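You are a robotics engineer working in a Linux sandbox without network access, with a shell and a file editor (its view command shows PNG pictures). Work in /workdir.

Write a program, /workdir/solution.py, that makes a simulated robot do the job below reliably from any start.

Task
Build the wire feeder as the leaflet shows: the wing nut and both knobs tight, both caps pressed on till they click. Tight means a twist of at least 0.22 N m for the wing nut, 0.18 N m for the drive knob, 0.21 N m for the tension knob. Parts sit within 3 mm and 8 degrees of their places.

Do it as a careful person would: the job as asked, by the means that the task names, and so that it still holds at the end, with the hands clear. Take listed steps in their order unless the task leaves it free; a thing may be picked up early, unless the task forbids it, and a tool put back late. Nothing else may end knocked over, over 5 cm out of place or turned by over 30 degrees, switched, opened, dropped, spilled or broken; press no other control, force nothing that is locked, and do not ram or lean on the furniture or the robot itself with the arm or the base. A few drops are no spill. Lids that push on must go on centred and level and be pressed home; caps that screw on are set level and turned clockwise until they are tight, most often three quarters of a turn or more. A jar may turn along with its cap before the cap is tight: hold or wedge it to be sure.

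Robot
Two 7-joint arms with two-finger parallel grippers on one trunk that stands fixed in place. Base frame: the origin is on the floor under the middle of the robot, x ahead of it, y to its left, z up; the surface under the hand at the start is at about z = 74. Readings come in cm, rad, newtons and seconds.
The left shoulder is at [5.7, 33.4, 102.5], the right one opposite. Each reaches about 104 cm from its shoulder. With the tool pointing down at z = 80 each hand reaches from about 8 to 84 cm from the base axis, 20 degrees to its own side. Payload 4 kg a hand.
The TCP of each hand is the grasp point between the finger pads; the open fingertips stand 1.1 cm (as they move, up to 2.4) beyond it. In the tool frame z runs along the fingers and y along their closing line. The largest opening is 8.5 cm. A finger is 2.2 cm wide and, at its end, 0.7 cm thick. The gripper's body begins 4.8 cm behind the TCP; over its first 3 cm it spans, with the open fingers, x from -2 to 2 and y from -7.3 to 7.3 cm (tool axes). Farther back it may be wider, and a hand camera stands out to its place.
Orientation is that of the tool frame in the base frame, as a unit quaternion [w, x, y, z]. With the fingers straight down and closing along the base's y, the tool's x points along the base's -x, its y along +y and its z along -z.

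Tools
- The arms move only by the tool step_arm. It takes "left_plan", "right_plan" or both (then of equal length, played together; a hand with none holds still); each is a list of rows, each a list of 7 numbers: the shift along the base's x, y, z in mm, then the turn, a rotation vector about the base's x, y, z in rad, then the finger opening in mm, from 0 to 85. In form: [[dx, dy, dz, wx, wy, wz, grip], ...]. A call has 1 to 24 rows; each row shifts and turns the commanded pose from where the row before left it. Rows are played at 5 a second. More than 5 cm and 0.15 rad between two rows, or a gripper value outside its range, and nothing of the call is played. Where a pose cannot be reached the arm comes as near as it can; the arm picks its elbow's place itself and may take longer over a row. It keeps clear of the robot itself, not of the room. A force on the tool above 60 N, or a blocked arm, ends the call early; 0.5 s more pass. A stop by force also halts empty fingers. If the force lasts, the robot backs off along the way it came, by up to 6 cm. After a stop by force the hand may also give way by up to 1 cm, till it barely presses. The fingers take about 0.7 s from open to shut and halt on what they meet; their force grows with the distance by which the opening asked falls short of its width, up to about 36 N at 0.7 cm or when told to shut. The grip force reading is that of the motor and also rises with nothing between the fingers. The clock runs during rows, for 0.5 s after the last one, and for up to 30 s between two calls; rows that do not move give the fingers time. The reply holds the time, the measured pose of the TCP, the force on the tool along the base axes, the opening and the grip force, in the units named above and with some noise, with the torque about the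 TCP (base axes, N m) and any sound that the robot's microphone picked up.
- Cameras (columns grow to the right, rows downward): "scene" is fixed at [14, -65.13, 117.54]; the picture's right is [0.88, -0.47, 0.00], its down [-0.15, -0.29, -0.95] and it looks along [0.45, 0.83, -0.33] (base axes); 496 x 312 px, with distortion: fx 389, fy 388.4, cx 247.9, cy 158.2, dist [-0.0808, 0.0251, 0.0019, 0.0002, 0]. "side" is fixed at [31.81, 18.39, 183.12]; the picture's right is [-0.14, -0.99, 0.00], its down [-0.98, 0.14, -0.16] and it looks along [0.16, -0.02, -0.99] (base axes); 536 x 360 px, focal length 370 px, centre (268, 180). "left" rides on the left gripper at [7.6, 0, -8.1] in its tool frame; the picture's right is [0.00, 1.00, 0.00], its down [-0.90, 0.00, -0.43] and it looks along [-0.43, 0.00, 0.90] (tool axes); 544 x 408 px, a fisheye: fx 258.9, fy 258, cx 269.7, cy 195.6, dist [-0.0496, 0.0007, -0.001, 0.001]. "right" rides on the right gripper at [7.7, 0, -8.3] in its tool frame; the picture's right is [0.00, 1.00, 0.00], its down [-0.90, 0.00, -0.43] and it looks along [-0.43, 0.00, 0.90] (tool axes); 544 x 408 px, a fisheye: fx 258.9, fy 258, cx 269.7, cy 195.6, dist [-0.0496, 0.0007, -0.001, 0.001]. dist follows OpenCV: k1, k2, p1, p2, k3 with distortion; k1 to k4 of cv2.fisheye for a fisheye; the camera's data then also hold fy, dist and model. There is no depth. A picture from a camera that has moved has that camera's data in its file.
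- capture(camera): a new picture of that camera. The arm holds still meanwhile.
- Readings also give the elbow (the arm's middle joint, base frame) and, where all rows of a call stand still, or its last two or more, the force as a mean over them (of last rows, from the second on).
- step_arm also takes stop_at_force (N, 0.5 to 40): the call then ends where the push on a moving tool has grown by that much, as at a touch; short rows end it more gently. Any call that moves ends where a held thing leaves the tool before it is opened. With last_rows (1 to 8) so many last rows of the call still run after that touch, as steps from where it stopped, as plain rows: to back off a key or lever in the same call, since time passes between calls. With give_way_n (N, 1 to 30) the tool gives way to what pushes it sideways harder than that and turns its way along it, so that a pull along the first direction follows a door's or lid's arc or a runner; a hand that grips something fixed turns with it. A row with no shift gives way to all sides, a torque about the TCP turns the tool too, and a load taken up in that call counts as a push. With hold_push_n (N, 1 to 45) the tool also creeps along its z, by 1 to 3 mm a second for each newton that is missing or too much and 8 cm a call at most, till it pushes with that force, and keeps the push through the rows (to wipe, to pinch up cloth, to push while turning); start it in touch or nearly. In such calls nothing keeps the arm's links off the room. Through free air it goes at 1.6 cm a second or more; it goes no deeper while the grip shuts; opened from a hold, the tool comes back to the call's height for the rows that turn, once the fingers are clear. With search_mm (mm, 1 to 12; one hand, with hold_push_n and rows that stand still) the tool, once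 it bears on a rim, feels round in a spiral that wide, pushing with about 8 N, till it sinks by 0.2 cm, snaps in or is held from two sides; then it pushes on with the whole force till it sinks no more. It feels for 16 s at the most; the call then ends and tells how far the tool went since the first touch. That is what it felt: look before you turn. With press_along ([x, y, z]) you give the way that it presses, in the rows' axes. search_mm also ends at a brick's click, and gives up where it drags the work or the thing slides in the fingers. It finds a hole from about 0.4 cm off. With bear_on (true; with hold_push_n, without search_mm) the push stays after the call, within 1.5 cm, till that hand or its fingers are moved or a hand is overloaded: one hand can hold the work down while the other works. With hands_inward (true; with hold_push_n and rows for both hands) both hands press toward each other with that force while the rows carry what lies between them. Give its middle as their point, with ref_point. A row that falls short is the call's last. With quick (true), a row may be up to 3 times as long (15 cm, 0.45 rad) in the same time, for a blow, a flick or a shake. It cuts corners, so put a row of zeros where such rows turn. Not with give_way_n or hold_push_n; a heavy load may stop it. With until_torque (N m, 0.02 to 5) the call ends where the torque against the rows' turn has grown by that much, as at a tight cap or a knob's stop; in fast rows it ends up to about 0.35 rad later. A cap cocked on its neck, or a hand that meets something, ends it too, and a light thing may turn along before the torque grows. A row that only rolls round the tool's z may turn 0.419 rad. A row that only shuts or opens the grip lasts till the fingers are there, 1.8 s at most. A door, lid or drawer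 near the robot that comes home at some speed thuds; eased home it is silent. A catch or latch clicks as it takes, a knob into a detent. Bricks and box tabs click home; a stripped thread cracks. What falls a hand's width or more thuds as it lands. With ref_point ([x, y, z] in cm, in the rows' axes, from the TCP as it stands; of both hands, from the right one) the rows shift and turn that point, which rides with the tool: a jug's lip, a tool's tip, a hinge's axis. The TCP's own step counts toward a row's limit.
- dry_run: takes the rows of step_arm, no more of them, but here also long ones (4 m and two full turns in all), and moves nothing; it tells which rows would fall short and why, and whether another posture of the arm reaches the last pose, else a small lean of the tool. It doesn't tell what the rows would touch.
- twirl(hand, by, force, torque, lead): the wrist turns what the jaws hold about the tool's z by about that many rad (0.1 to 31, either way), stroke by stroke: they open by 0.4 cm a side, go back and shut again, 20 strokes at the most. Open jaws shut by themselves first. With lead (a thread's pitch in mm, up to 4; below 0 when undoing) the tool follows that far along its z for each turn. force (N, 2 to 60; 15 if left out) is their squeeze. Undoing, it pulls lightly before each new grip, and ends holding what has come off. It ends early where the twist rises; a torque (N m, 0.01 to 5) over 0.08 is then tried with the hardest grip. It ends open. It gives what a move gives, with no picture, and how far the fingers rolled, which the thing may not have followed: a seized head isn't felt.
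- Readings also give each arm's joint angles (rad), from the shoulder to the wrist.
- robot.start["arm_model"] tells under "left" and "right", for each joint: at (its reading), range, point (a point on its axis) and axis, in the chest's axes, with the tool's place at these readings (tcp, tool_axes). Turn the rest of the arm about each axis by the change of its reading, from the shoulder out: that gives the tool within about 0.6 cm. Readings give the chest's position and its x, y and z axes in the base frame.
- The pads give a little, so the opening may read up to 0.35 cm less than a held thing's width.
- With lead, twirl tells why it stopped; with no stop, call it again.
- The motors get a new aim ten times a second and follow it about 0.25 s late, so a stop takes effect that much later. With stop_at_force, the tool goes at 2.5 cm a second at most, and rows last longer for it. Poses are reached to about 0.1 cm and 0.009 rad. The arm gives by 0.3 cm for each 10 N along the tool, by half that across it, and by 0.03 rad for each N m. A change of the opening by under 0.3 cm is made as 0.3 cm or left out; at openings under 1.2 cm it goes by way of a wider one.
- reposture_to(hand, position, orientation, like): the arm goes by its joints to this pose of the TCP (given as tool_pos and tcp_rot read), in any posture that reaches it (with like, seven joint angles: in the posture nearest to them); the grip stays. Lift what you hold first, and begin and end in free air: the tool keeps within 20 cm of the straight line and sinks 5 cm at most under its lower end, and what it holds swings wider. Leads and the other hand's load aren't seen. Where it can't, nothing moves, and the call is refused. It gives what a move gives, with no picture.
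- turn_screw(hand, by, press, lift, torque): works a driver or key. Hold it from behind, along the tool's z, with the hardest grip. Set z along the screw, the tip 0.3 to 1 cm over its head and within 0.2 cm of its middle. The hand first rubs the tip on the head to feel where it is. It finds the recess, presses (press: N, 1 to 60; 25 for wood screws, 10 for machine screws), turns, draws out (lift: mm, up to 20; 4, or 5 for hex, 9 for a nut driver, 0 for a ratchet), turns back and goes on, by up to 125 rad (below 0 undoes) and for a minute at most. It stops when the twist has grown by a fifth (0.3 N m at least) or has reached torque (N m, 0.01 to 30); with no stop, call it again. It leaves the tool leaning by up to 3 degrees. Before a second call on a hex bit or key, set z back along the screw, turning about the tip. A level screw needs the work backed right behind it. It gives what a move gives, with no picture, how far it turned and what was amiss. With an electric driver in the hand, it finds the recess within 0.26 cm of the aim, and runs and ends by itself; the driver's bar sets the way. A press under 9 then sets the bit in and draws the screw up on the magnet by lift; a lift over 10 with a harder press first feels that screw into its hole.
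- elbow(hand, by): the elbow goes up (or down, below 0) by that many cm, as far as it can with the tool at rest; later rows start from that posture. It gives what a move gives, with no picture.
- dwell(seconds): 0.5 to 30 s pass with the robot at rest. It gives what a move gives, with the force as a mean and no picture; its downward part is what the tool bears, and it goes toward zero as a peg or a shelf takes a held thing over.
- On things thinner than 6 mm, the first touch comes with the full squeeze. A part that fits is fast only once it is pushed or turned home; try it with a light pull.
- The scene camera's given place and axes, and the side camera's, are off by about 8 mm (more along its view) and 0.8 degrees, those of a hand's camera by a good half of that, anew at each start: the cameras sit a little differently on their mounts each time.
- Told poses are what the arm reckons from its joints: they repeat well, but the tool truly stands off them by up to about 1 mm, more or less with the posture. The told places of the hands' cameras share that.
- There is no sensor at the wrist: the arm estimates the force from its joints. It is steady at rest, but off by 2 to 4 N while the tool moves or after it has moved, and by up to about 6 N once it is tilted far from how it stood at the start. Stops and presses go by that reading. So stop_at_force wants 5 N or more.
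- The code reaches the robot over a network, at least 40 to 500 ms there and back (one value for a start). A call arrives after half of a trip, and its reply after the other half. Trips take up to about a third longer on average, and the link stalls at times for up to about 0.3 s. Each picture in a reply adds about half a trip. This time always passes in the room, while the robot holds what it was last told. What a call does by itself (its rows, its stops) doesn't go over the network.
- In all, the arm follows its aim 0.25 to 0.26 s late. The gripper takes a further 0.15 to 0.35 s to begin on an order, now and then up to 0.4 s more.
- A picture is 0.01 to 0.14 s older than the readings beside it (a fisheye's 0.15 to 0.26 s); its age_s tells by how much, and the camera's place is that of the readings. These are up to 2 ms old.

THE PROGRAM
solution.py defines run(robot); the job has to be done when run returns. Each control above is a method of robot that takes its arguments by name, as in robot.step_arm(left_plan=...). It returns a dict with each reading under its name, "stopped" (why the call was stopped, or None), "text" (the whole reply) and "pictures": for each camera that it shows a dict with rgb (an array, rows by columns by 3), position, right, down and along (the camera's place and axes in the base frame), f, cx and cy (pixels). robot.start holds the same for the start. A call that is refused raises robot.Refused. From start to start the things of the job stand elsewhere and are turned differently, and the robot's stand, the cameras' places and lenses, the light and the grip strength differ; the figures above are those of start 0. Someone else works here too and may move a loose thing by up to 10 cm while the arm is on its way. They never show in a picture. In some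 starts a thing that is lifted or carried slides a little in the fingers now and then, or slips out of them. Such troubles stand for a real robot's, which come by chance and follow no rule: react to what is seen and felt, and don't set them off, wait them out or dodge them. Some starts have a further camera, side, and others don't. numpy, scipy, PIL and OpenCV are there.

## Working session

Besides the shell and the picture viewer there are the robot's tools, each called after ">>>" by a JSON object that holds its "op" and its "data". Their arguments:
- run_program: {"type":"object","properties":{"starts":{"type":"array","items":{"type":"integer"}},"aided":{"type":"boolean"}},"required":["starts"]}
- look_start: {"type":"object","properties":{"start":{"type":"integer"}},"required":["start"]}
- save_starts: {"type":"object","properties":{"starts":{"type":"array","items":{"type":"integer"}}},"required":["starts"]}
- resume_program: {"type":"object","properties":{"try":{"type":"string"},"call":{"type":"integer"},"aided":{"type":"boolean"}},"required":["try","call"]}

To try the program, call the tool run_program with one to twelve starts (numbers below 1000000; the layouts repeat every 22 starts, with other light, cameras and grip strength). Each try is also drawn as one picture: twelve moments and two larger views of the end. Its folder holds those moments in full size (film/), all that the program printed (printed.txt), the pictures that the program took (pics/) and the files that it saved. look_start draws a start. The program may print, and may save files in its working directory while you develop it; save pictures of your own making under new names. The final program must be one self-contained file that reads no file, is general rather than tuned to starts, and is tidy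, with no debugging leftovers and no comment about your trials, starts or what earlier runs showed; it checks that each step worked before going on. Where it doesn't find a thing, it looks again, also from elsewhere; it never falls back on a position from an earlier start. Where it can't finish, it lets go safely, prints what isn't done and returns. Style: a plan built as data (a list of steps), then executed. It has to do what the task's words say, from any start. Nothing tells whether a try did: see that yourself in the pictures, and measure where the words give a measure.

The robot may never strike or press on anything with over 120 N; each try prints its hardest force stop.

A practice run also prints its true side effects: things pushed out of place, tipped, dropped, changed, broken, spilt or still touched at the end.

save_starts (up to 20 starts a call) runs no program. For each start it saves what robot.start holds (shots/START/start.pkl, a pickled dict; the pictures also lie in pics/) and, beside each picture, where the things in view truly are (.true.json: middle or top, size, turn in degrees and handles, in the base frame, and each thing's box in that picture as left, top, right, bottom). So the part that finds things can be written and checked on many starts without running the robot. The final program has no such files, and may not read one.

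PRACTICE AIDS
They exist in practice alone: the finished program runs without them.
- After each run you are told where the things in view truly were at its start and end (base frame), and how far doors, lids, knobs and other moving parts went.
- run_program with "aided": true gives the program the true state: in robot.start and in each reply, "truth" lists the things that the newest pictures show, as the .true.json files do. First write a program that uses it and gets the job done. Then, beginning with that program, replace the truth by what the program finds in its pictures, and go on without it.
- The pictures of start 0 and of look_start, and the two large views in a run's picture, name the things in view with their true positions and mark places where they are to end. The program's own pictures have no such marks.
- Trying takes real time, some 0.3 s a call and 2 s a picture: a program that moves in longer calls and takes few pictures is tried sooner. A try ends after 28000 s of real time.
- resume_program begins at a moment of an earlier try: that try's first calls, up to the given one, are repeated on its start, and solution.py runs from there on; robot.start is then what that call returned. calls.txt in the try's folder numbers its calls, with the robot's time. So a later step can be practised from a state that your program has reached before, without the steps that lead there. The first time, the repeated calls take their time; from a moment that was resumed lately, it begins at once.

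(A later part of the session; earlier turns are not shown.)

```bash
cd /workdir; cat src/e_hand.py src/f_plan.py
```

```text
# ---------------------------------------------------------------- the hands
#
# A stance is the TCP's x, y and z, the tool's yaw, and its pitch: the lean of the fingers toward that yaw.

WRIST, REACH = 31.0, 73.0     # from the TCP back to the wrist, and from the shoulder out to the wrist
MID_YAW = 140                 # of the left hand, with its wrist in the middle of its range
TURNING_RANGE = 60.0          # the hand changes its yaw no farther than this from the shoulder
CRUISE = 5.0                  # the least height over the table at which anything travels
MARGIN = 2.5                  # kept from all things on the way


def tool_pose(stance):
    return shift(*stance[:3]) @ turn(z=stance[3]) @ turn(y=180 - stance[4])


def stance_of(pose, near):
    """The stance for this pose of the tool, with the yaw that is nearest to the given one."""
    yaw = near + wrapped(heading(pose) - near)
    forward = pose[0, 2] * np.cos(np.radians(yaw)) + pose[1, 2] * np.sin(np.radians(yaw))
    return np.array([*pose[:3, 3], yaw, np.degrees(np.arctan2(forward, -pose[2, 2]))])


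def raised(stance, height):
    return stance + (0, 0, height, 0, 0)


def between(stances, step, angle):
    """The way through these stances in steps no longer than this, without the first stance."""
    way = []
    for start, end in zip(stances, stances[1:]):
        count = int(max(length((end - start)[:3]) / step, length((end - start)[3:]) / angle)) + 1
        way += list(np.linspace(start, end, count + 1)[1:])
    return way


class Hand:
    """One arm with its gripper and camera."""

    def __init__(self, robot, side):
        self.robot, self.side, self.sign = robot, side, 1 if side == 'left' else -1
        self.shoulder = np.array([6, 33 * self.sign, 102.5])
        self.mount = np.zeros(6)
        self.load = None            # the part in the fingers, and its pose in the tool frame
        self.clicked = False
        self.note(robot.start)
        self.aim = self.pose        # the pose that the arm has been told to take
        self.opening = min(self.width, 8.5)

    def note(self, reply):
        """Takes in the readings of a reply; gives the reason why the call was stopped, if it was."""
        w, x, y, z = reply[f'{self.side}_tcp_rot']
        self.pose = shift(*reply[f'{self.side}_tool_pos'])
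        self.pose[:3, :3] = Rotation.from_quat([x, y, z, w]).as_matrix()
        self.stance = stance_of(self.pose, self.sign * 62 * (2.6 - reply[f'{self.side}_joint angles'][6]))
        self.width, self.twist = reply[f'{self.side}_width'], reply[f'{self.side}_wrist_torque'][2]
        self.clicked |= 'heard: ' in reply['text'] and any(word in reply['text'] for word in ('snap', 'click'))
        return reply['stopped']

    def look(self):
        picture = self.robot.capture(camera=self.side)['pictures'][self.side]
        return View(picture, self.pose, self.width, self.mount)

    def stance_for(self, pose):
        return stance_of(pose, MID_YAW * self.sign)

    def stretch(self, stance):
        """From the shoulder to the wrist."""
        yaw, pitch = np.radians(stance[3:])
        fingers = np.array([np.sin(pitch) * np.cos(yaw), np.sin(pitch) * np.sin(yaw), -np.cos(pitch)])
        return stance[:3] - WRIST * fingers - self.shoulder

    def effort(self, stance, reserve=0.0):
        """How awkward the stance is; infinite if it is out of reach."""
        stretch = length(self.stretch(raised(stance, 4))) / (REACH - 0.3 - reserve)
        wound = abs(stance[3] * self.sign - MID_YAW) / (145 - 5 * reserve)
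        if max(stretch, wound) > 1 or not -60 < stance[4] < 40.1:
            return np.inf
        return 2 * stretch ** 12 + wound ** 4 + abs(stance[4]) / 12

    def reachable(self, stance):
        """The stance, drawn toward the shoulder as far as it is out of reach."""
        out = self.stretch(stance)
        excess = length(out[:2]) - np.sqrt(REACH ** 2 - out[2] ** 2)
        return stance - (*unit(out[:2]) * max(excess, 0), 0, 0, 0)

    def rows(self, way):
        poses = [self.aim, *(tool_pose(self.reachable(stance)) for stance in way)]
        return [[*map(float, 10 * (end - start)[:3, 3]),
                 *map(float, Rotation.from_matrix(end[:3, :3] @ start[:3, :3].T).as_rotvec()), 10.0 * self.opening]
                for start, end in zip(poses, poses[1:])]

    def play(self, rows, **options):
        for first in range(0, len(rows), 24):
            batch = rows[first:first + 24]
            stopped = self.note(self.robot.step_arm(**{f'{self.side}_plan': batch}, **options))
            for row in batch:
                self.aim = nudged(self.aim, np.r_[np.divide(row[:3], 10), np.degrees(row[3:6])], self.aim[:3, 3])
            if stopped or 'hold_push_n' in options:
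                self.aim = self.pose
            if self.load and (self.width < 0.5 or 'left the tool' in (stopped or '')):
                raise Trouble(f'the {self.load[0].name} slipped out of the fingers')
            if stopped:
                return stopped

    def off_aim(self):
        """The shift and the turn from the pose that the arm was told to take to the one that it has."""
        twist = Rotation.from_matrix(self.pose[:3, :3] @ self.aim[:3, :3].T)
        return np.r_[(self.pose - self.aim)[:3, 3], twist.as_rotvec(degrees=True)]

    def rows_to(self, stances, step, angle):
        return self.rows(between([stance_of(self.aim, self.stance[3]), *stances], step, angle))

    def move(self, *stances, step=3.5):
        """Goes through these stances in free air, and waits till the arm is there."""
        stopped = self.play(self.rows_to(stances, step, 7.5))
        for wait in range(6):
            miss = self.off_aim()
            if stopped:
                break
            if length(miss[:3]) < 0.2 + 0.08 * wait and length(miss[3:]) < 1 + 0.3 * wait:
                self.aim = nudged(self.aim, (0.7 if wait else 0.3) * miss, self.aim[:3, 3])
                return
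            if wait == 2 and length(miss[:3]) < 2:      # a push has left the arm's own aim elsewhere
                self.aim = self.pose
                stopped = self.play(self.rows_to(stances[-1:], 1, 7.5))
            else:
                stopped = self.play(self.still(3))
        self.aim = self.pose
        raise Trouble(f'the {self.side} hand did not get to its place')

    def still(self, count=1):
        return [[0.0] * 6 + [10.0 * self.opening]] * count

    def settle(self, stance):
        """Goes to the stance as closely as the arm can."""
        for _ in range(3):
            self.move(stance, step=1.5)
            if length((self.stance - stance)[:3]) < 0.1 and abs(self.stance[3] - stance[3]) < 0.4:
                break

    def lower(self, stance, force, step=0.4):
        """Goes to the stance, but no farther than to a touch; gives the height that is left."""
        self.play(self.rows_to([stance], step, 3), stop_at_force=force)
        return self.stance[2] - stance[2]

    def push(self, force, rows=4, **options):
        down = {'press_along': [0, 0, -1]} if abs(self.stance[4]) > 3 else {}
        return self.play(self.still(rows), hold_push_n=force, **down, **options)

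    def grip(self, opening):
        self.opening = float(np.clip(opening, 0, 8.5))
        self.play(self.still())

    def roll(self, stance_at, yaw, step, limit=None):
        """Turns to this yaw through the stances that the function gives. With a limit, it stops where the twist
        reads as much as that, and tells whether it did."""
        start = stance_of(self.aim, self.stance[3])[3]
        yaws = np.linspace(start, yaw, int(abs(yaw - start) / step) + 2)
        for first in range(0, len(yaws), 24):
            options = {} if limit is None else {'until_torque': float(max(limit - self.twist, 0.2))}
            if self.play(self.rows(map(stance_at, yaws[first:first + 24])), **options):
                return True
        return False

    def pulled_in(self, stance):
        out = stance[:2] - self.shoulder[:2]
        return np.array([*self.shoulder[:2] + out * min(1, TURNING_RANGE / length(out)), stance[2], stance[3], 0])

    def route(self, start, goal):
        """The stances to pass, but for their heights."""
        if length((goal - start)[:2]) < 6 and length((goal - start)[3:]) < 25:
            return [start, goal]
        return [start, self.pulled_in(start), self.pulled_in(goal), goal]

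    def can_visit(self, *stances):
        """Whether the arm can go to these stances, one after the other."""
        way = [self.stance]
        for goal in stances:
            start = way[-1]
            way += [np.array([*s[:2], max(s[2], TABLE + 16), *s[3:]]) for s in self.route(start, goal)[1:-1]] + [goal]
        text = self.robot.dry_run(**{f'{self.side}_plan': self.rows(between(way, 100, 100))[:24]})['text']
        return 'fall short' not in text

    def travel(self, goal, room):
        """Goes to the goal over all that is in the way."""
        way = np.array([self.stance, *between(self.route(self.stance, goal), 2, 7)])
        points = hand_points(round(max(self.opening, self.width), 1))
        if self.load:
            points = np.vstack([points, carried(self.load[1], self.load[0].shape.corners)])
        safe = []
        for stance in way:
            placed = carried(tool_pose(stance), points)
            safe.append(stance[2] + max(room.lift(placed, MARGIN), TABLE + CRUISE - placed[:, 2].min()))
        safe = maximum_filter1d(safe, 5)
        arch = np.minimum(np.maximum.accumulate(safe), np.maximum.accumulate(safe[::-1])[::-1])
        way[:, 2] = np.maximum(arch, np.linspace(way[0, 2], goal[2], len(way)))
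        if way[0, 2] > self.stance[2] + 0.5:
            self.move(way[0], step=2)
        self.move(*way[1:], step=4)
        if way[-1, 2] > goal[2] + 0.1:
            self.move(goal, step=2)


# ---------------------------------------------------------------- the plan

@dataclass(frozen=True)
class Step:
    """One part to be fitted. Heights are those of its underside over the top plate."""
    part: Part
    at: tuple             # its place on the top plate
    seat: float           # where it ends
    rim: float            # where it meets the top of its pin
    loose: float = 0.0    # how far over its seat it comes to rest before it is tightened or pressed
    lead: float = 0.0     # of its thread, if it has one
    torque: float = 0.0
    clicks: bool = False
    twists: tuple = ()    # turns to try if it will not go on
    pitches: tuple = (0, 10, -10, 20, -20)     # of the hand that fits it

    @property
    def pose(self):
        return shift(*self.at, self.seat)


SQUARE_HOLE = (5, -5, 10, -10, 15, -15, 20, -20, 26, -26, 32, -32, 38, -38, 44)
PLAN = [
    Step(DISC, SPINDLE, seat=0.0, rim=11.2, pitches=(28, -28)),
    Step(SPOOL, SPINDLE, seat=1.0, rim=11.2),
    Step(WASHER, SPINDLE, seat=6.8, rim=11.2),
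    Step(SPRING, SPINDLE, seat=7.8, rim=11.2),
    Step(WING_NUT, SPINDLE, seat=9.77, rim=11.2, loose=0.78, lead=0.125, torque=0.45, pitches=(0,)),
    Step(INLET, INLET_PEG, seat=0.0, rim=0.85, twists=(3, -3)),
    Step(OUTLET, OUTLET_PEG, seat=0.0, rim=0.85, twists=(3, -3)),
    Step(SPACER, SHAFT, seat=0.0, rim=3.3),
    Step(ROLL, SHAFT, seat=1.0, rim=3.3, twists=SQUARE_HOLE),
    Step(DRIVE_KNOB, SHAFT, seat=2.2, rim=3.3, loose=0.65, lead=0.1, torque=0.3),
    Step(ARM, STUD, seat=0.0, rim=2.4, twists=(0.7, -0.7, 1.4, -1.4)),
    Step(ROLLER, ROLLER_PIN, seat=1.0, rim=3.0),
    Step(PIVOT_CAP, PIVOT_PIN, seat=1.0, rim=1.9, loose=0.1, clicks=True),
    Step(ROLLER_CAP, ROLLER_PIN, seat=2.2, rim=3.0, loose=0.1, clicks=True),
    Step(TENSION_KNOB, STUD, seat=1.0, rim=2.4, loose=0.75, lead=0.125, torque=0.3),
]

# Stances from which the left hand looks over the table; the right one's are mirrored. A round is
# taken only if the ones before it have not shown all the parts.
SURVEYS = [
    [(47, 36, 98, 10, 0), (47, 12, 98, 0, 0), (63, 12, 98, 10, 0), (63, 36, 98, 10, 0),
     (69, 36, 97, 180, -12), (69, 12, 97, 180, -12)],
    [(66, 44, 96, 90, 0), (66, 20, 96, 90, 0), (44, 44, 96, 90, 0), (44, 20, 96, 90, 0), (50, 0, 96, 90, 0),
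     (50, 8, 96, 270, 0), (62, 32, 96, 270, 0), (42, 32, 96, 270, 0)],
]
PARK = (36, 42, 102, 40, 0)


# ---------------------------------------------------------------- choosing grips

OPEN, RELEASE = 1.4, 0.7      # how much wider than a part the fingers open, to take it and to let it go
HOVER = 7.0                   # height over a grip from which the part is looked at
TIGHT, ROOMY = 0.3, 1.0       # the least clearance of the hand, and one that is ample
PITCHES = (0, 10, -10, 20, -20, 30, -30, 40, -40)
BACK, FORTH = -57, 33         # the pitches between which the hand swings to stand a part up


@dataclass(frozen=True, eq=False)
class Grip:
    """A way to hold a part that rests in some attitude."""
    hold: Hold
    yaw: float
    pitch: float
    aside: float
    attitude: np.ndarray

    @cached_property
    def pose(self):
        """Of the tool, in the part's frame. The pads' lower corners are at the hold's height."""
        corner = np.copysign(1.1, self.pitch)
        lean = shift(x=self.aside - corner * max(0, 1 - abs(self.pitch) / self.hold.steep)) @ turn(y=180 - self.pitch)
        place = shift(*self.hold.at, self.hold.tip) @ turn(z=self.yaw)
        return inverse(self.attitude) @ place @ lean @ shift(-corner, 0, -fingertip(self.hold.width))


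@dataclass(eq=False)
class Move:
    """A hand holds a part by a grip and sets it at a target: its seat or a place on the table."""
    hand: Hand
    grip: Grip
    target: np.ndarray
    cost: float
    seats: bool = False
    then: 'Move' = None       # follows at once, with the grip shifted while the part lies between the fingers


def upright(pose):
    return pose[2, 2] > 0.9


def grips_on(holds, pitches, attitude=np.eye(4)):
    return [Grip(hold, yaw, pitch, aside, attitude)
            for pitch in pitches for hold in holds for yaw in hold.yaws for aside in hold.asides]


def tilt_of(attitude):
    return np.degrees(np.arccos(np.clip(attitude[2, 2], -1, 1)))


def hold_across(part, attitude):
    """The hold across the widest place of a part that is tipped over about y."""
    corners = carried(attitude, part.shape.corners)
    low, high = (corners[abs(corners[:, 1] - y) < 0.02].mean(0) for y in (corners[:, 1].min(), corners[:, 1].max()))
    x, y, z = (low + high) / 2
    hold = Hold(round(high[1] - low[1], 1), max(0.13, z - 0.8), ALONG_Y, (x, y))
    return replace(hold, tip=0.05, steep=30) if part is WING_NUT and z < 0.9 else hold      # a wing may touch the table


def swing_of(grip):
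    """How far the hand can tip the part up."""
    return min(tilt_of(grip.attitude), grip.pitch - BACK if grip.yaw == 0 else FORTH - grip.pitch)


def swung(part, grip, angle):
    """The held part, tipped up by this angle and lowered till it or the fingers are about to touch."""
    attitude = part.resting(turn(y=angle) @ grip.attitude)
    lowest = carried(attitude @ grip.pose, hand_points(grip.hold.width))[:, 2].min()
    return shift(z=max(0, 0.12 - lowest)) @ attitude


class Planner:
    """Finds the moves that bring a step's part toward its seat."""

    def __init__(self, hands, bench, step, rng, whim):
        self.hands, self.bench, self.step, self.part = hands, bench, step, step.part
        self.room = Room(bench, without=[step.part])
        self.rng, self.whim = rng, whim      # after a failure, chance has a say in the choice
        self.clearances = {}

    def cost(self, hand, pose, width, extra, reserve=0.0):
        """Of going down to this pose of the tool, with the fingers that much wider than the part."""
        stance = hand.stance_for(pose)
        effort = hand.effort(stance, reserve)
        if effort == np.inf:
            return effort
        key = (*pose[:3].round(2).ravel() + 0.0, width, extra)
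        if key not in self.clearances:
            points = np.vstack([hand_points(width), hand_points(round(width + extra, 1))])
            self.clearances[key] = self.room.clearance(carried(pose, points), ROOMY)
        return effort + 8 * (ROOMY - self.clearances[key]) if self.clearances[key] >= TIGHT else np.inf

    def picks(self, pose, grips, reserve=0.0):
        """The hands and grips that can take the part at this pose, with their costs; the best come first."""
        picks = [(self.cost(hand, pose @ grip.pose, grip.hold.width, OPEN + reserve / 2, reserve), hand, grip)
                 for grip in grips for hand in self.hands]
        return sorted((pick for pick in picks if pick[0] < np.inf), key=lambda pick: pick[0])

    def moves(self, picks, targets, seats=False):
        """The moves that can be made of these picks and targets; the best come first."""
        extra = RELEASE if seats else OPEN
        moves = [Move(hand, grip, target, cost + self.cost(hand, target @ grip.pose, grip.hold.width, extra), seats)
                 for cost, hand, grip in picks for target in targets]
        return sorted((move for move in moves if move.cost < np.inf), key=lambda move: move.cost + self.whim * self.rng.random())

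    def fittings(self, pose, reserve=0.0):
        """The moves from this pose straight to the seat."""
        seat = self.bench.feeder @ self.step.pose @ shift(z=self.step.loose)
        targets = [seat @ turn(z=yaw) for yaw in range(0, 360, self.part.period or 15)]
        grips = grips_on(self.part.holds[:1], self.step.pitches)
        moves = self.moves(self.picks(pose, grips, reserve), targets, seats=True)
        high = max(0, self.step.rim - self.step.seat - 3)
        return [m for m in moves if m.hand.effort(raised(m.hand.stance_for(m.target @ m.grip.pose), high)) < np.inf]

    def turnings(self):
        """The hands and grips that can turn the part on its thread, each with the yaws that it has room for;
        the best come first."""
        place, found = shift(*(self.bench.feeder @ self.step.pose)[:3, 3]), []
        hold = self.part.holds[0]
        for hand in self.hands:
            for pitch in self.step.pitches:
                grips = [Grip(hold, yaw, pitch, 0, np.eye(4)) for yaw in MID_YAW * hand.sign + np.arange(-110, 111, 10)]
                free = [self.cost(hand, place @ grip.pose, hold.width, OPEN, reserve=-0.5) < np.inf for grip in grips]
                runs = [[grip for grip, _ in run] for is_free, run in groupby(zip(grips, free), lambda pair: pair[1]) if is_free]
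                found += [(hand, run[0], run[-1].yaw) for run in runs if len(run) > 6]
        return sorted(found, key=lambda way: 8 * abs(way[1].pitch) + way[1].yaw - way[2] + 50 * self.whim * self.rng.random())

    def pressings(self):
        """The hands and grips with which the shut fingertips can press on the part; the best come first."""
        pose = shift(*(self.bench.feeder @ self.step.pose)[:3, 3])
        grips = grips_on([Hold(0.0, self.part.shape.corners[:, 2].max())], self.step.pitches)
        ways = [(self.cost(hand, pose @ grip.pose, 0.0, 0.0), hand, grip) for grip in grips for hand in self.hands]
        return [way[1:] for way in sorted(ways, key=lambda way: way[0]) if way[0] < np.inf]

    def free_places(self, attitude, near):
        """Poses for the part on bare table, for each spot a list of them; the nearest spots come first."""
        spots = np.mgrid[self.bench.front + 10:76:2.5, -42:45:2.5].reshape(2, -1).T
        spots = spots[np.argsort(length(spots - near[:2]) + 10 * self.whim * self.rng.random(len(spots)))]
        centred = shift(*-self.part.middle(attitude)[:2], TABLE + 0.01) @ attitude
        points = np.vstack(self.part.shape.skins)[::3]
        for spot in spots:
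            if self.room.clearance(np.array([[*spot, TABLE]]), 4) > 3:
                poses = [shift(*spot) @ turn(z=yaw) @ centred for yaw in range(0, 360, 15)]
                yield [pose for pose in poses if self.room.clearance(carried(pose, points), 3) > 2.5]

    def stagings(self, picks, attitude, near, on_the_way=()):
        """Moves to places on the table from which the part can go to its seat, and where the hand also has
        room for the attitudes and grips that it passes on the way."""
        for places in islice(self.free_places(attitude, near), 150 if picks else 0):
            verdicts = {}
            for move in self.moves(picks, places):
                place = move.target @ inverse(attitude)
                if any(self.cost(move.hand, place @ at @ grip.pose, grip.hold.width, RELEASE) == np.inf for at, grip in on_the_way):
                    continue
                key = id(move.target) if self.part.period in (180, 360) else 0
                if key not in verdicts:
                    verdicts[key] = bool(self.fittings(settled(self.part, move.target), reserve=2))
                if verdicts[key]:
                    yield move
                    break

    def rightings(self, pose):
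        """Moves that stand the part up: in one swing where the first grip allows that, else with a second grip."""
        part, lying = self.part, self.part.attitude_near(pose)
        tilt, pitches = tilt_of(lying), (*PITCHES, -50)
        attitudes = [turn(z=yaw) @ lying for yaw in (range(0, 360, 90 if part.period else 30) if tilt > 170 else (0,))]
        picks = self.picks(pose, [grip for a in attitudes for grip in grips_on([hold_across(part, a)], pitches, a)])
        for pick in picks:
            if tilt - swing_of(pick[2]) < 15:
                yield from islice(self.stagings([pick], swung(part, pick[2], swing_of(pick[2])), pose[:3, 3]), 3)
        for cost, hand, grip in picks:
            if tilt - swing_of(grip) > 90:
                continue
            halfway = swung(part, grip, tilt - 90)
            level = part.resting(halfway)
            second = Grip(hold_across(part, level), grip.yaw, FORTH - 8 if grip.yaw == 0 else BACK + 7, 0, level)
            last = swung(part, second, swing_of(second))
            for move in islice(self.stagings([(cost, hand, second)], last, pose[:3, 3], [(halfway, grip), (level, second)]), 3):
                yield Move(hand, grip, move.target @ inverse(last) @ halfway, cost, then=move)

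    def options(self):
        """The moves that may come next; the best come first."""
        pose = self.bench.loose[self.part]
        if upright(pose):
            yield from self.fittings(pose)[:8]
            yield from self.stagings(self.picks(pose, grips_on(self.part.holds, PITCHES))[:24], np.eye(4), pose[:3, 3])
        else:
            yield from self.rightings(pose)
```

```bash
cd /workdir; cat src/g_build.py src/z_debug.py
```

```text
# ---------------------------------------------------------------- building

ATTEMPTS = 6


class Builder:
    def __init__(self, robot):
        self.robot, self.bench = robot, Bench()
        self.hands = [Hand(robot, side) for side in ('left', 'right')]
        self.rng, self.whim = np.random.default_rng(0), 0.0
        self.grip = None        # by which a part was last taken
        self.turns = 0.0        # that the part of this step has been given

    def planner(self, step):
        return Planner(self.hands, self.bench, step, self.rng, self.whim)

    def make_way(self, hand):
        for other in self.hands:
            if other is not hand:
                self.park(other)

    def travel(self, hand, goal):
        self.make_way(hand)
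        hand.travel(goal, Room(self.bench))

    def park(self, hand):
        goal = np.multiply(PARK, (1, hand.sign, 1, hand.sign, 1))
        if length((hand.stance - goal)[:3]) > 2:
            hand.travel(goal, Room(self.bench))

    # ---- finding things

    def tour(self, hand, stances):
        views = []
        hand.grip(8.5)
        for stance in stances:
            self.travel(hand, np.multiply(stance, (1, hand.sign, 1, hand.sign, 1), dtype=float))
            views.append(hand.look())
        return views

    def calibrate(self, rounds):
        """Finds the feeder, and with its help how each camera sits."""
        rough = self.bench.find_feeder([view for views in rounds.values() for view in views])
        if rough is None:
            return
        feeders = []
        for hand in reversed(self.hands):
            x, y = hand.pulled_in(np.array([*rough[:3, 3], 0, 0]))[:2]
            views = rounds[hand] + self.tour(hand, [(x, y * hand.sign, 96, yaw, 0) for yaw in (270, 180, 90, 0)])
            hand.mount, feeder, misfit = calibrate(views, rough)
            if misfit > 1:
                return
            for view in views:
                view.mounted(hand.mount)
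            feeders += [(sum(view.edge_strength(*view.edges_of(PINS, pose)[1:3]).sum() for view in views[-4:]), pose)
                        for pose in (feeder, feeder @ turn(z=180))]
        self.bench.feeder = best_of(feeders)[1]

    def survey(self, part):
        """Looks over the table, from further places as long as this part has not shown."""
        bench, rounds = self.bench, {hand: [] for hand in self.hands}
        for stances in SURVEYS:
            for hand in self.hands:
                rounds[hand] += self.tour(hand, stances)
            if bench.feeder is None:
                self.calibrate(rounds)
            if bench.feeder is not None:
                views = [view for views in rounds.values() for view in views]
                bench.sight(views)
                bench.map(views)
                if part in bench.loose:
                    return
        raise Trouble(f'the {"feeder" if bench.feeder is None else part.name} was not found')

    def locate(self, hand, part):
        """Looks at the loose part from close by; tells whether it lies about as it was thought to."""
        view, known = hand.look(), self.bench.loose[part]
        matches = [(attitude, *view.match(part, part.middle(known), attitude, 1.5)) for attitude in self.bench.attitudes(part)]
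        score, pose = best_of((score * (1 if attitude is part.attitude_near(known) else 0.85), pose)
                              for attitude, score, pose in matches)
        if score < SURE:
            del self.bench.loose[part]
            raise Trouble(f'the {part.name} is not where it was')
        if abs(pose[2, 2]) > 0.99:
            turns = range(0, 360, part.period or 1)
            pose = min((pose @ turn(z=angle) for angle in turns), key=lambda turned: np.abs(turned - known).sum())
        self.bench.loose[part] = pose
        self.bench.map([view], pose[:3, 3], radius=10)
        return length(carried(pose, part.shape.corners) - carried(known, part.shape.corners)).max() < 0.7

    # ---- moving parts

    def choose(self, step):
        """The best move that the arm can really make."""
        for move in islice(self.planner(step).options(), 20):
            self.make_way(move.hand)
            poses = [self.bench.loose[step.part] @ move.grip.pose, move.target @ move.grip.pose]
            if move.then:
                poses += [move.target @ move.then.grip.pose, move.then.target @ move.then.grip.pose]
            if move.hand.can_visit(*map(move.hand.stance_for, poses)):
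                return move
        raise Trouble(f'no way to take the {step.part.name} was found')

    def fetch(self, step):
        """Takes up the part so that it can be fitted; if need be, it is first set down at a better place."""
        part = step.part
        for _ in range(10):
            move = self.choose(step)
            hand = move.hand
            hand.opening = move.grip.hold.width + OPEN
            self.travel(hand, raised(hand.stance_for(self.bench.loose[part] @ move.grip.pose), HOVER))
            if self.locate(hand, part) and self.take(step, move):
                if move.seats:
                    return move
                if move.then:
                    self.set_down(hand, move.target)
                    move = move.then
                    self.shift_grip(hand, move.grip)
                self.put_down(hand, move.target)
        raise Trouble(f'the {part.name} could not be taken up')

    def take(self, step, move):
        """Shuts the fingers on the part under the hand; tells whether they hold it well."""
        hand, grip, part, pose = move.hand, move.grip, step.part, self.bench.loose[step.part]
        if self.planner(step).cost(hand, pose @ grip.pose, grip.hold.width, OPEN) == np.inf:
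            return False
        stance = stance_of(pose @ grip.pose, hand.stance[3])
        hand.move(raised(stance, HOVER - 1))
        if hand.lower(stance, force=9, step=0.5) > 0.25:
            hand.move(raised(hand.stance, 3))
            return False
        hand.settle(stance)
        hand.grip(0)
        held = inverse(hand.pose) @ pose
        good = abs(hand.width - grip.hold.width + 0.05) < 0.4
        if good and move.seats:
            held = self.held_pose(hand, hand.look(), part, held)
            good = held is not None and abs((held @ grip.pose)[0, 3]) < (0.15 if step.lead else 0.3)
        if not good:
            hand.grip(grip.hold.width + OPEN)
            hand.move(raised(hand.stance, 3))
            return False
        hand.load, self.grip = (part, held), grip
        del self.bench.loose[part]
        return True

    @staticmethod
    def held_pose(hand, view, part, expected):
        """The pose in the tool frame at which the view shows the held part; None if it does not."""
        freedoms = SLIDE + SPIN if part in (ROLL, WING_NUT) else SLIDE
        twisted = [hand.pose @ expected @ turn(z=angle) for angle in (range(-24, 25, 12) if SPIN[0] in freedoms else (0,))]
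        starts = [hand.pose @ expected, *view.search(part.shape, twisted, 0.8)]
        fits = [view.fit(part.shape, pose, freedoms) for pose in starts]
        score, pose = best_of((view.likeness(part, pose), pose) for pose in fits)
        if score < 0.7 * SURE:
            return None
        if part.holds[0].yaws is ALONG_Y:
            pose = pose @ turn(z=wrapped(heading(hand.pose) - heading(pose), 180))
        return inverse(hand.pose) @ pose

    def set_down(self, hand, target):
        """Lowers the held part onto the table."""
        part, held = hand.load
        stance = hand.stance_for(target @ inverse(held))
        self.travel(hand, raised(stance, 4))
        if hand.lower(raised(stance, -0.3), force=6, step=0.3) > 1.2:
            raise Trouble(f'the {part.name} met something as it was set down')

    def put_down(self, hand, target):
        part = hand.load[0]
        self.set_down(hand, target)
        self.let_go(hand, OPEN)
        self.bench.loose[part] = settled(part, target)
        hand.move(raised(hand.stance, 3), step=1)

    def shift_grip(self, hand, grip):
        """Swings the hand about the lying part, with the fingers so close to it that it cannot roll away."""
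        part, held = hand.load
        pose = hand.pose @ held
        pose = shift(z=TABLE + grip.attitude[2, 3] - pose[2, 3]) @ pose
        self.let_go(hand, 0.3)
        hand.move(*(stance_of(pose @ replace(grip, pitch=pitch).pose, hand.stance[3])
                    for pitch in np.linspace(hand.stance[4], grip.pitch, 20)))
        hand.grip(0)
        hand.load, self.grip = (part, inverse(hand.pose) @ pose), grip
        if abs(hand.width - grip.hold.width) > 0.4:
            raise Trouble(f'the {part.name} got away between the fingers')

    @staticmethod
    def let_go(hand, extra):
        hand.load = None
        hand.grip(hand.width + extra)

    # ---- fitting parts

    def aim(self, step, move):
        """Brings the held part over its pin; gives the stance at which it will rest."""
        hand, (part, held) = move.hand, move.hand.load
        target = inverse(self.bench.feeder) @ move.target
        above = step.rim + 0.7 - target[2, 3]
        self.travel(hand, raised(hand.stance_for(move.target @ inverse(held)), above))
        view = hand.look()
        again = self.held_pose(hand, view, part, held)
        if again is None or length((again - held)[:3, 3]) > 0.45:
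            raise Trouble(f'the {part.name} has shifted in the fingers')
        held = shift(*0.35 * (held - again)[:3, 3]) @ again
        hand.load = part, held
        feeder = self.bench.feeder_in(view, [(part.shape, hand.pose @ held)])
        stance = stance_of(feeder @ target @ inverse(held), hand.stance[3])
        hand.settle(raised(stance, above - 0.3))
        return stance

    @staticmethod
    def insert(step, hand, stance):
        """Lowers the part over its pin; where it catches, the hand feels for the hole."""
        part, held = hand.load
        depth = step.rim - step.seat - step.loose

        def goes_down(over, slack=0.0):
            goal = np.array([*over[:2], stance[2] - 0.25, *twisted[3:]])
            return any(hand.lower(goal, force=7, step=0.3) < 0.25 + min(0.5, depth / 2) + slack for _ in range(2))

        for twist in (0, 0, *step.twists):
            twisted = stance_of(tool_pose(stance) @ held @ turn(z=twist) @ inverse(held), stance[3])
            if twist:
                hand.move(np.array([*twisted[:2], hand.stance[2] + 0.15, *twisted[3:]]))
            if goes_down(twisted):
                return
            sank = hand.push(8, rows=2, search_mm=4)
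            if goes_down(hand.stance, 0.3 if sank else 0.0):
                return
        raise Trouble(f'the {part.name} would not go on')

    def place(self, step):
        """Puts the part on its pin; gives the hand that did it."""
        move = self.fetch(step)
        hand = move.hand
        stance = self.aim(step, move)
        for each in self.hands:
            each.clicked = False
        self.insert(step, hand, stance)
        self.bench.fitted[step.part] = step.pose @ turn(z=heading(move.target) - heading(self.bench.feeder))
        self.let_go(hand, RELEASE)
        hand.move(raised(hand.stance, 5), step=1)
        return hand

    def on_pin(self, hand, step):
        """The pose at which the part shows on its pin, from where the hand is; None if it does not."""
        view, part = hand.look(), step.part
        seat = self.bench.feeder_in(view) @ step.pose
        poses = [seat @ shift(z=z) @ turn(z=yaw) for z in np.arange(-0.1, step.loose + 0.35, 0.15)
                 for yaw in (range(0, 180, 6) if part is WING_NUT else (0,))]
        score, pose = best_of((view.likeness(part, pose), pose) for pose in poses)
        return pose if score > 0.7 * SURE else None

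    def come_over(self, hand, step, grip):
        """Brings the hand over the part on its pin; gives the part's pose."""
        self.travel(hand, raised(hand.stance_for(shift(*(self.bench.feeder @ step.pose)[:3, 3]) @ grip.pose), 5))
        pose = self.on_pin(hand, step)
        if pose is None:
            raise Trouble(f'the {step.part.name} does not show on its pin')
        return pose

    def tighten(self, step):
        """Turns the part clockwise, stroke by stroke, till it has twice resisted right from a fresh grip."""
        part, ways = step.part, self.planner(step).turnings()
        if not ways:
            raise Trouble(f'no hand has room to turn the {part.name}')
        hand, grip, last_yaw = ways[0]
        hand.opening = wide = part.shape.size[0] + 1.2
        pose = self.come_over(hand, step, replace(grip, yaw=last_yaw - 30))
        top, expected = self.bench.feeder[2, 3] + step.seat + step.loose, step.loose / step.lead
        resisted, fast = 0, 8 if grip.pitch else 20

        def stance_at(yaw):
            return stance_of(shift(*pose[:2, 3], top - step.lead * min(self.turns, expected)) @ replace(grip, yaw=yaw).pose, yaw)

        def first_yaw(across):
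            """The wings have to lie along the pads."""
            return last_yaw - (last_yaw - across) % 180 if part is WING_NUT else last_yaw

        start = first_yaw(heading(pose) + 90)
        hand.move(raised(stance_at(start), 4))
        if hand.lower(stance_at(start), force=9) > 0.25:
            raise Trouble(f'the fingers did not get round the {part.name}')
        for _ in range(int(360 * (expected + 3) / min(last_yaw - grip.yaw, 180)) + 4):
            hand.settle(stance_at(start))
            limit = hand.twist + step.torque
            hand.grip(0)
            if hand.width < grip.hold.width - 0.4:
                raise Trouble(f'the fingers did not get hold of the {part.name}')
            near_end = resisted or self.turns > expected - 1.3
            speed = fast if not near_end else 2.5 if part is WING_NUT else fast / 2
            end = max(grip.yaw, start - 55) if resisted and part is WING_NUT else grip.yaw
            resists = hand.roll(stance_at, end, speed, limit)
            self.turns += (start - hand.stance[3]) / 360
            resisted = (resisted + 1 if start - hand.stance[3] < 45 else 1) if resists else 0
            if resisted > 1 and part is not WING_NUT:        # the pads slip on a knob before anything is strained
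                hand.roll(stance_at, max(hand.stance[3] - 60, grip.yaw), 5)
            hand.grip(wide)
            if resisted > 2 and self.turns > expected / 2:
                self.bench.fitted[part] = step.pose @ turn(z=hand.stance[3] + 90 - heading(self.bench.feeder))
                hand.move(raised(hand.stance, 5), step=1)
                return hand
            start = first_yaw(hand.stance[3] + (15 if resisted else 0))
            hand.roll(stance_at, start + 4, fast)
        raise Trouble(f'the {part.name} did not come tight')

    def press(self, step):
        """Presses the cap home with the shut fingertips."""
        ways = self.planner(step).pressings()
        if not ways:
            raise Trouble(f'no hand has room to press the {step.part.name}')
        hand, grip = ways[0]
        hand.opening = 3.0
        pose = self.come_over(hand, step, grip)
        on_top = hand.stance_for(shift(*pose[:2, 3], self.bench.feeder[2, 3] + step.seat) @ grip.pose)
        hand.grip(0)
        hand.settle(raised(on_top, 1.2))
        hand.lower(raised(on_top, -0.3), force=7, step=0.3)
        for force in (15, 22, 30, 38):
            hand.push(force)
            if any(hand.clicked for hand in self.hands):
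                hand.move(raised(on_top, 5), step=1)
                hand.grip(3.0)
                return hand
        raise Trouble(f'the {step.part.name} did not click')

    def recover(self, step):
        """Frees the hands of what they hold or touch."""
        self.bench.fallen.add(step.part)
        for hand in self.hands:
            if hand.load and hand.width > 0.5:
                part, held = hand.load
                hand.move(raised(hand.stance, 0.5))
                planner, attitude = self.planner(step), part.attitude_near(hand.pose @ held)
                moves = (planner.moves([(0, hand, self.grip)], places) for places in planner.free_places(attitude, hand.stance))
                self.put_down(hand, next(found[0] for found in moves if found).target)
            elif hand.opening < hand.width - 0.5:
                self.let_go(hand, RELEASE)
            hand.load = None
            hand.move(raised(hand.stance, 2), step=1)

    def carry_out(self, step):
        """Does the step and checks it, with several attempts; tells whether it is done."""
        part, self.turns = step.part, 0.0
        for attempt in range(ATTEMPTS):
            self.whim = 0.7 * attempt
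            try:
                if attempt:
                    self.recover(step)
                if part not in self.bench.fitted and part not in self.bench.loose:
                    self.survey(part)
                hand = None if part in self.bench.fitted else self.place(step)
                if step.lead:
                    hand = self.tighten(step)
                if step.clicks:
                    hand = self.press(step)
                if hand and self.on_pin(hand, step) is None:
                    print(f'the {part.name} does not show in its seat')
                return True
            except (Trouble, self.robot.Refused) as trouble:
                print(trouble)
        return False


def run(robot):
    builder = Builder(robot)
    for number, step in enumerate(PLAN):
        if not builder.carry_out(step):
            print('Not done:', ', '.join(step.part.name for step in PLAN[number:]))
            break
    for hand in builder.hands:
        builder.park(hand)


# ---------------------------------------------------------------- development log
import time as _time, traceback as _tb
np.set_printoptions(precision=2, suppress=True, linewidth=200)
_log = open('log.txt', 'w', buffering=1)
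_all = open('all.txt', 'w', buffering=1)
_truth, _state = {}, {'clock': 0, 'n': 0}
def L(*a): print('%6.1f #%d' % (_state['clock'], _state['n']), *a, file=_log)
def _tn(p): return 'small wire spool' if p.name == 'spool' else p.name
def _tr(p):
    t = _truth.get(_tn(p)); return '' if t is None else 'TRUE %s yaw %s tilt %s' % (t['centre'], t['yaw'], t['tilt'])
class _Robot:
    def __init__(s, r): s.r = r; s.start = r.start; s.Refused = r.Refused
    def __getattr__(s, name):
        def call(**kw):
            _state['n'] += 1
            r = getattr(s.r, name)(**kw)
            _state['clock'] = r.get('clock', _state['clock'])
            for t in r.get('truth') or (): _truth[t['name']] = t
            if name == 'capture': _state['pic'], _state['truth'] = r['pictures'][kw['camera']], r.get('truth')
            if name == 'dry_run':
                if 'fall short' in r['text']: L('    dry:', r['text'][:200].replace('\n', ' | '))
            elif name != 'capture':
                extra = [l[:150] for l in r['text'].split('\n') if not l.startswith(('clock', 'left_', 'right_', 'chest', 'stops so far')) and 'changed by as much' not in l and 'joints allow' not in l]
                side = kw.get('hand') or ('left' if 'left_plan' in kw else 'right')
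                opts = {k: v for k, v in kw.items() if 'plan' not in k}
                print('%6.1f #%d' % (_state['clock'], _state['n']), name, opts, [np.sum(v, 0)[:6] if 'plan' in k else '' for k, v in kw.items()][0], len(kw.get(side + '_plan', ())), r[side + '_tool_pos'], 'F', r[side + '_ft_force'], 'T', r[side + '_wrist_torque'], 'w', r[side + '_width'], r[side + '_grip_force'], *extra, file=_all)
                if extra or opts: L('    ', name, opts, r[side + '_tool_pos'], 'F', r[side + '_ft_force'], 'Tz', r[side + '_wrist_torque'][2], 'w', r[side + '_width'], 'STOP' if r['stopped'] else '', *extra)
            return r
        return call
def _wrap(cls, name, after):
    f = getattr(cls, name)
    def g(*a, **k):
        t = _time.process_time()
        try: r = f(*a, **k)
        except Exception as e: L(name, 'RAISED', repr(e)); raise
        after(r, _time.process_time() - t, *a, **k); return r
    setattr(cls, name, g)
_sc = {}
_wrap(View, 'likeness', lambda r, t, *a, **k: _sc.update(like=round(r, 2)))
_wrap(View, 'fit', lambda r, t, v, shape, pose, *a, **k: _sc.update({'plate' if shape is TOP_PLATE else 'fit': np.r_[(r - pose)[:3, 3], wrapped(heading(r) - heading(pose))]}))
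_wrap(Builder, 'survey', lambda r, t, b, w: L('survey %.1fs' % t, b.bench.feeder[:3, 3], heading(b.bench.feeder), 'missing', [p.name for p in PARTS if p not in b.bench.loose and p not in b.bench.fitted]))
_wrap(Builder, 'choose', lambda r, t, b, s: L(s.part.name.upper(), 'plan %.1fs' % t, r.hand.side, 'final' if r.seats else 'stage', 'cost %.1f' % r.cost, r.hand.stance_for(b.bench.loose[s.part] @ r.grip.pose), r.hand.stance_for(r.target @ r.grip.pose), r.then and r.hand.stance_for(r.then.target @ r.then.grip.pose) if r.then else ''))
_wrap(Builder, 'locate', lambda r, t, b, h, p: L('  locate', r, _sc['best'], p.middle(b.bench.loose[p]), '%.0f' % tilt_of(b.bench.loose[p]), '%.0f' % heading(b.bench.loose[p]), _tr(p)))
_wrap(Builder, 'take', lambda r, t, b, s, m: L('  take', r, 'w', m.hand.width))
_wrap(Builder, 'held_pose', lambda r, t, h, v, p, e: L('  held', _sc['like'], None if r is None else ((r - e)[:3, 3], p.middle(h.pose @ r), round(heading(h.pose @ r), 1)), _tr(p)))
Builder.held_pose = staticmethod(Builder.held_pose)
_wrap(Builder, 'aim', lambda r, t, b, s, m: L('  aim plate', _sc['plate'], r, 'at', m.hand.stance - r, 'part', s.part.middle(m.hand.pose @ m.hand.load[1])))
_wrap(Builder, 'insert', lambda r, t, s, h, st: L('  inserted', h.stance - st))
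Builder.insert = staticmethod(Builder.insert)
_wrap(Builder, 'on_pin', lambda r, t, b, h, s: L('  on_pin', _sc['best'], r is not None and (s.part.middle(r), round(heading(r))), _sc['plate'], _tr(s.part)))
_bo = best_of
def best_of(x):
    r = _bo(x); _sc['best'] = round(r[0], 2); return r
_wrap(Planner, 'turnings', lambda r, t, p: L('  turnings', [(h.side, g.pitch, g.yaw, y) for h, g, y in r[:2]]))
_wrap(Builder, 'tighten', lambda r, t, b, s: L('  tightened %.2f' % b.turns, _tr(s.part)))
_wrap(Builder, 'press', lambda r, t, b, s: L('  pressed', r.side, r.stance))
_wrap(Builder, 'survey', lambda r, t, b, w: [L('   found', p.name, p in b.bench.loose and (p.middle(b.bench.loose[p]), round(tilt_of(b.bench.loose[p]))), _tr(p)) for p in [w] if p is not DISC])
_move = Hand.move
def _m(h, *s, **k):
    try: _move(h, *s, **k)
    except Trouble: L('  MOVE FAILED', s[-1], 'at', h.stance); raise
Hand.move = _m
import pickle as _pk, sys as _sys
_views = []
_look = Hand.look
def _lk(h):
    v = _look(h); f = _sys._getframe(1); loc = f.f_locals; b = loc['self'].bench
    part = loc.get('part') or getattr(loc.get('step'), 'part', None)
    _views.append(dict(tag=f.f_code.co_name, n=_state['n'], side=h.side, png=cv2.imencode('.png', v.rgb)[1], cam={k: x for k, x in _state['pic'].items() if k != 'rgb'}, tool=h.pose, width=h.width, mount=h.mount, part=part and part.name,
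                       held=h.load and h.load[1], known=b.loose.get(part), feeder=b.feeder, fitted={p.name: x for p, x in b.fitted.items()}, truth=_state['truth'], pose=loc.get('pose')))
    return v
Hand.look = _lk
_roll = Hand.roll
def _rl(h, f, a, *r, **k):
    y = h.stance[3]; s = _roll(h, f, a, *r, **k)
    if a < y and _truth:
        t = [t for t in h.robot.capture(camera=h.side)['truth'] if t['name'] == _sys._getframe(1).f_locals['part'].name]
        L('   roll %.0f to %.0f' % (y, h.stance[3]), s, h.width, 'Tz %.2f lim %.2f' % (h.twist, r[1] if len(r) > 1 else 0), 'turns %.1f' % _sys._getframe(1).f_locals['self'].turns, t and (t[0]['centre'], t[0]['yaw']))
    return s
Hand.roll = _rl
_print = print
def print(*a, **k):
    _print(*a, **k)
    if not k: L('!!', *a)
_run = run
def run(robot):
    try: _run(_Robot(robot))
    except Exception: L(_tb.format_exc()); raise
    finally: _pk.dump(_views, open('views.pkl', 'wb'))
    L('END cpu %.0f' % _time.process_time())
```

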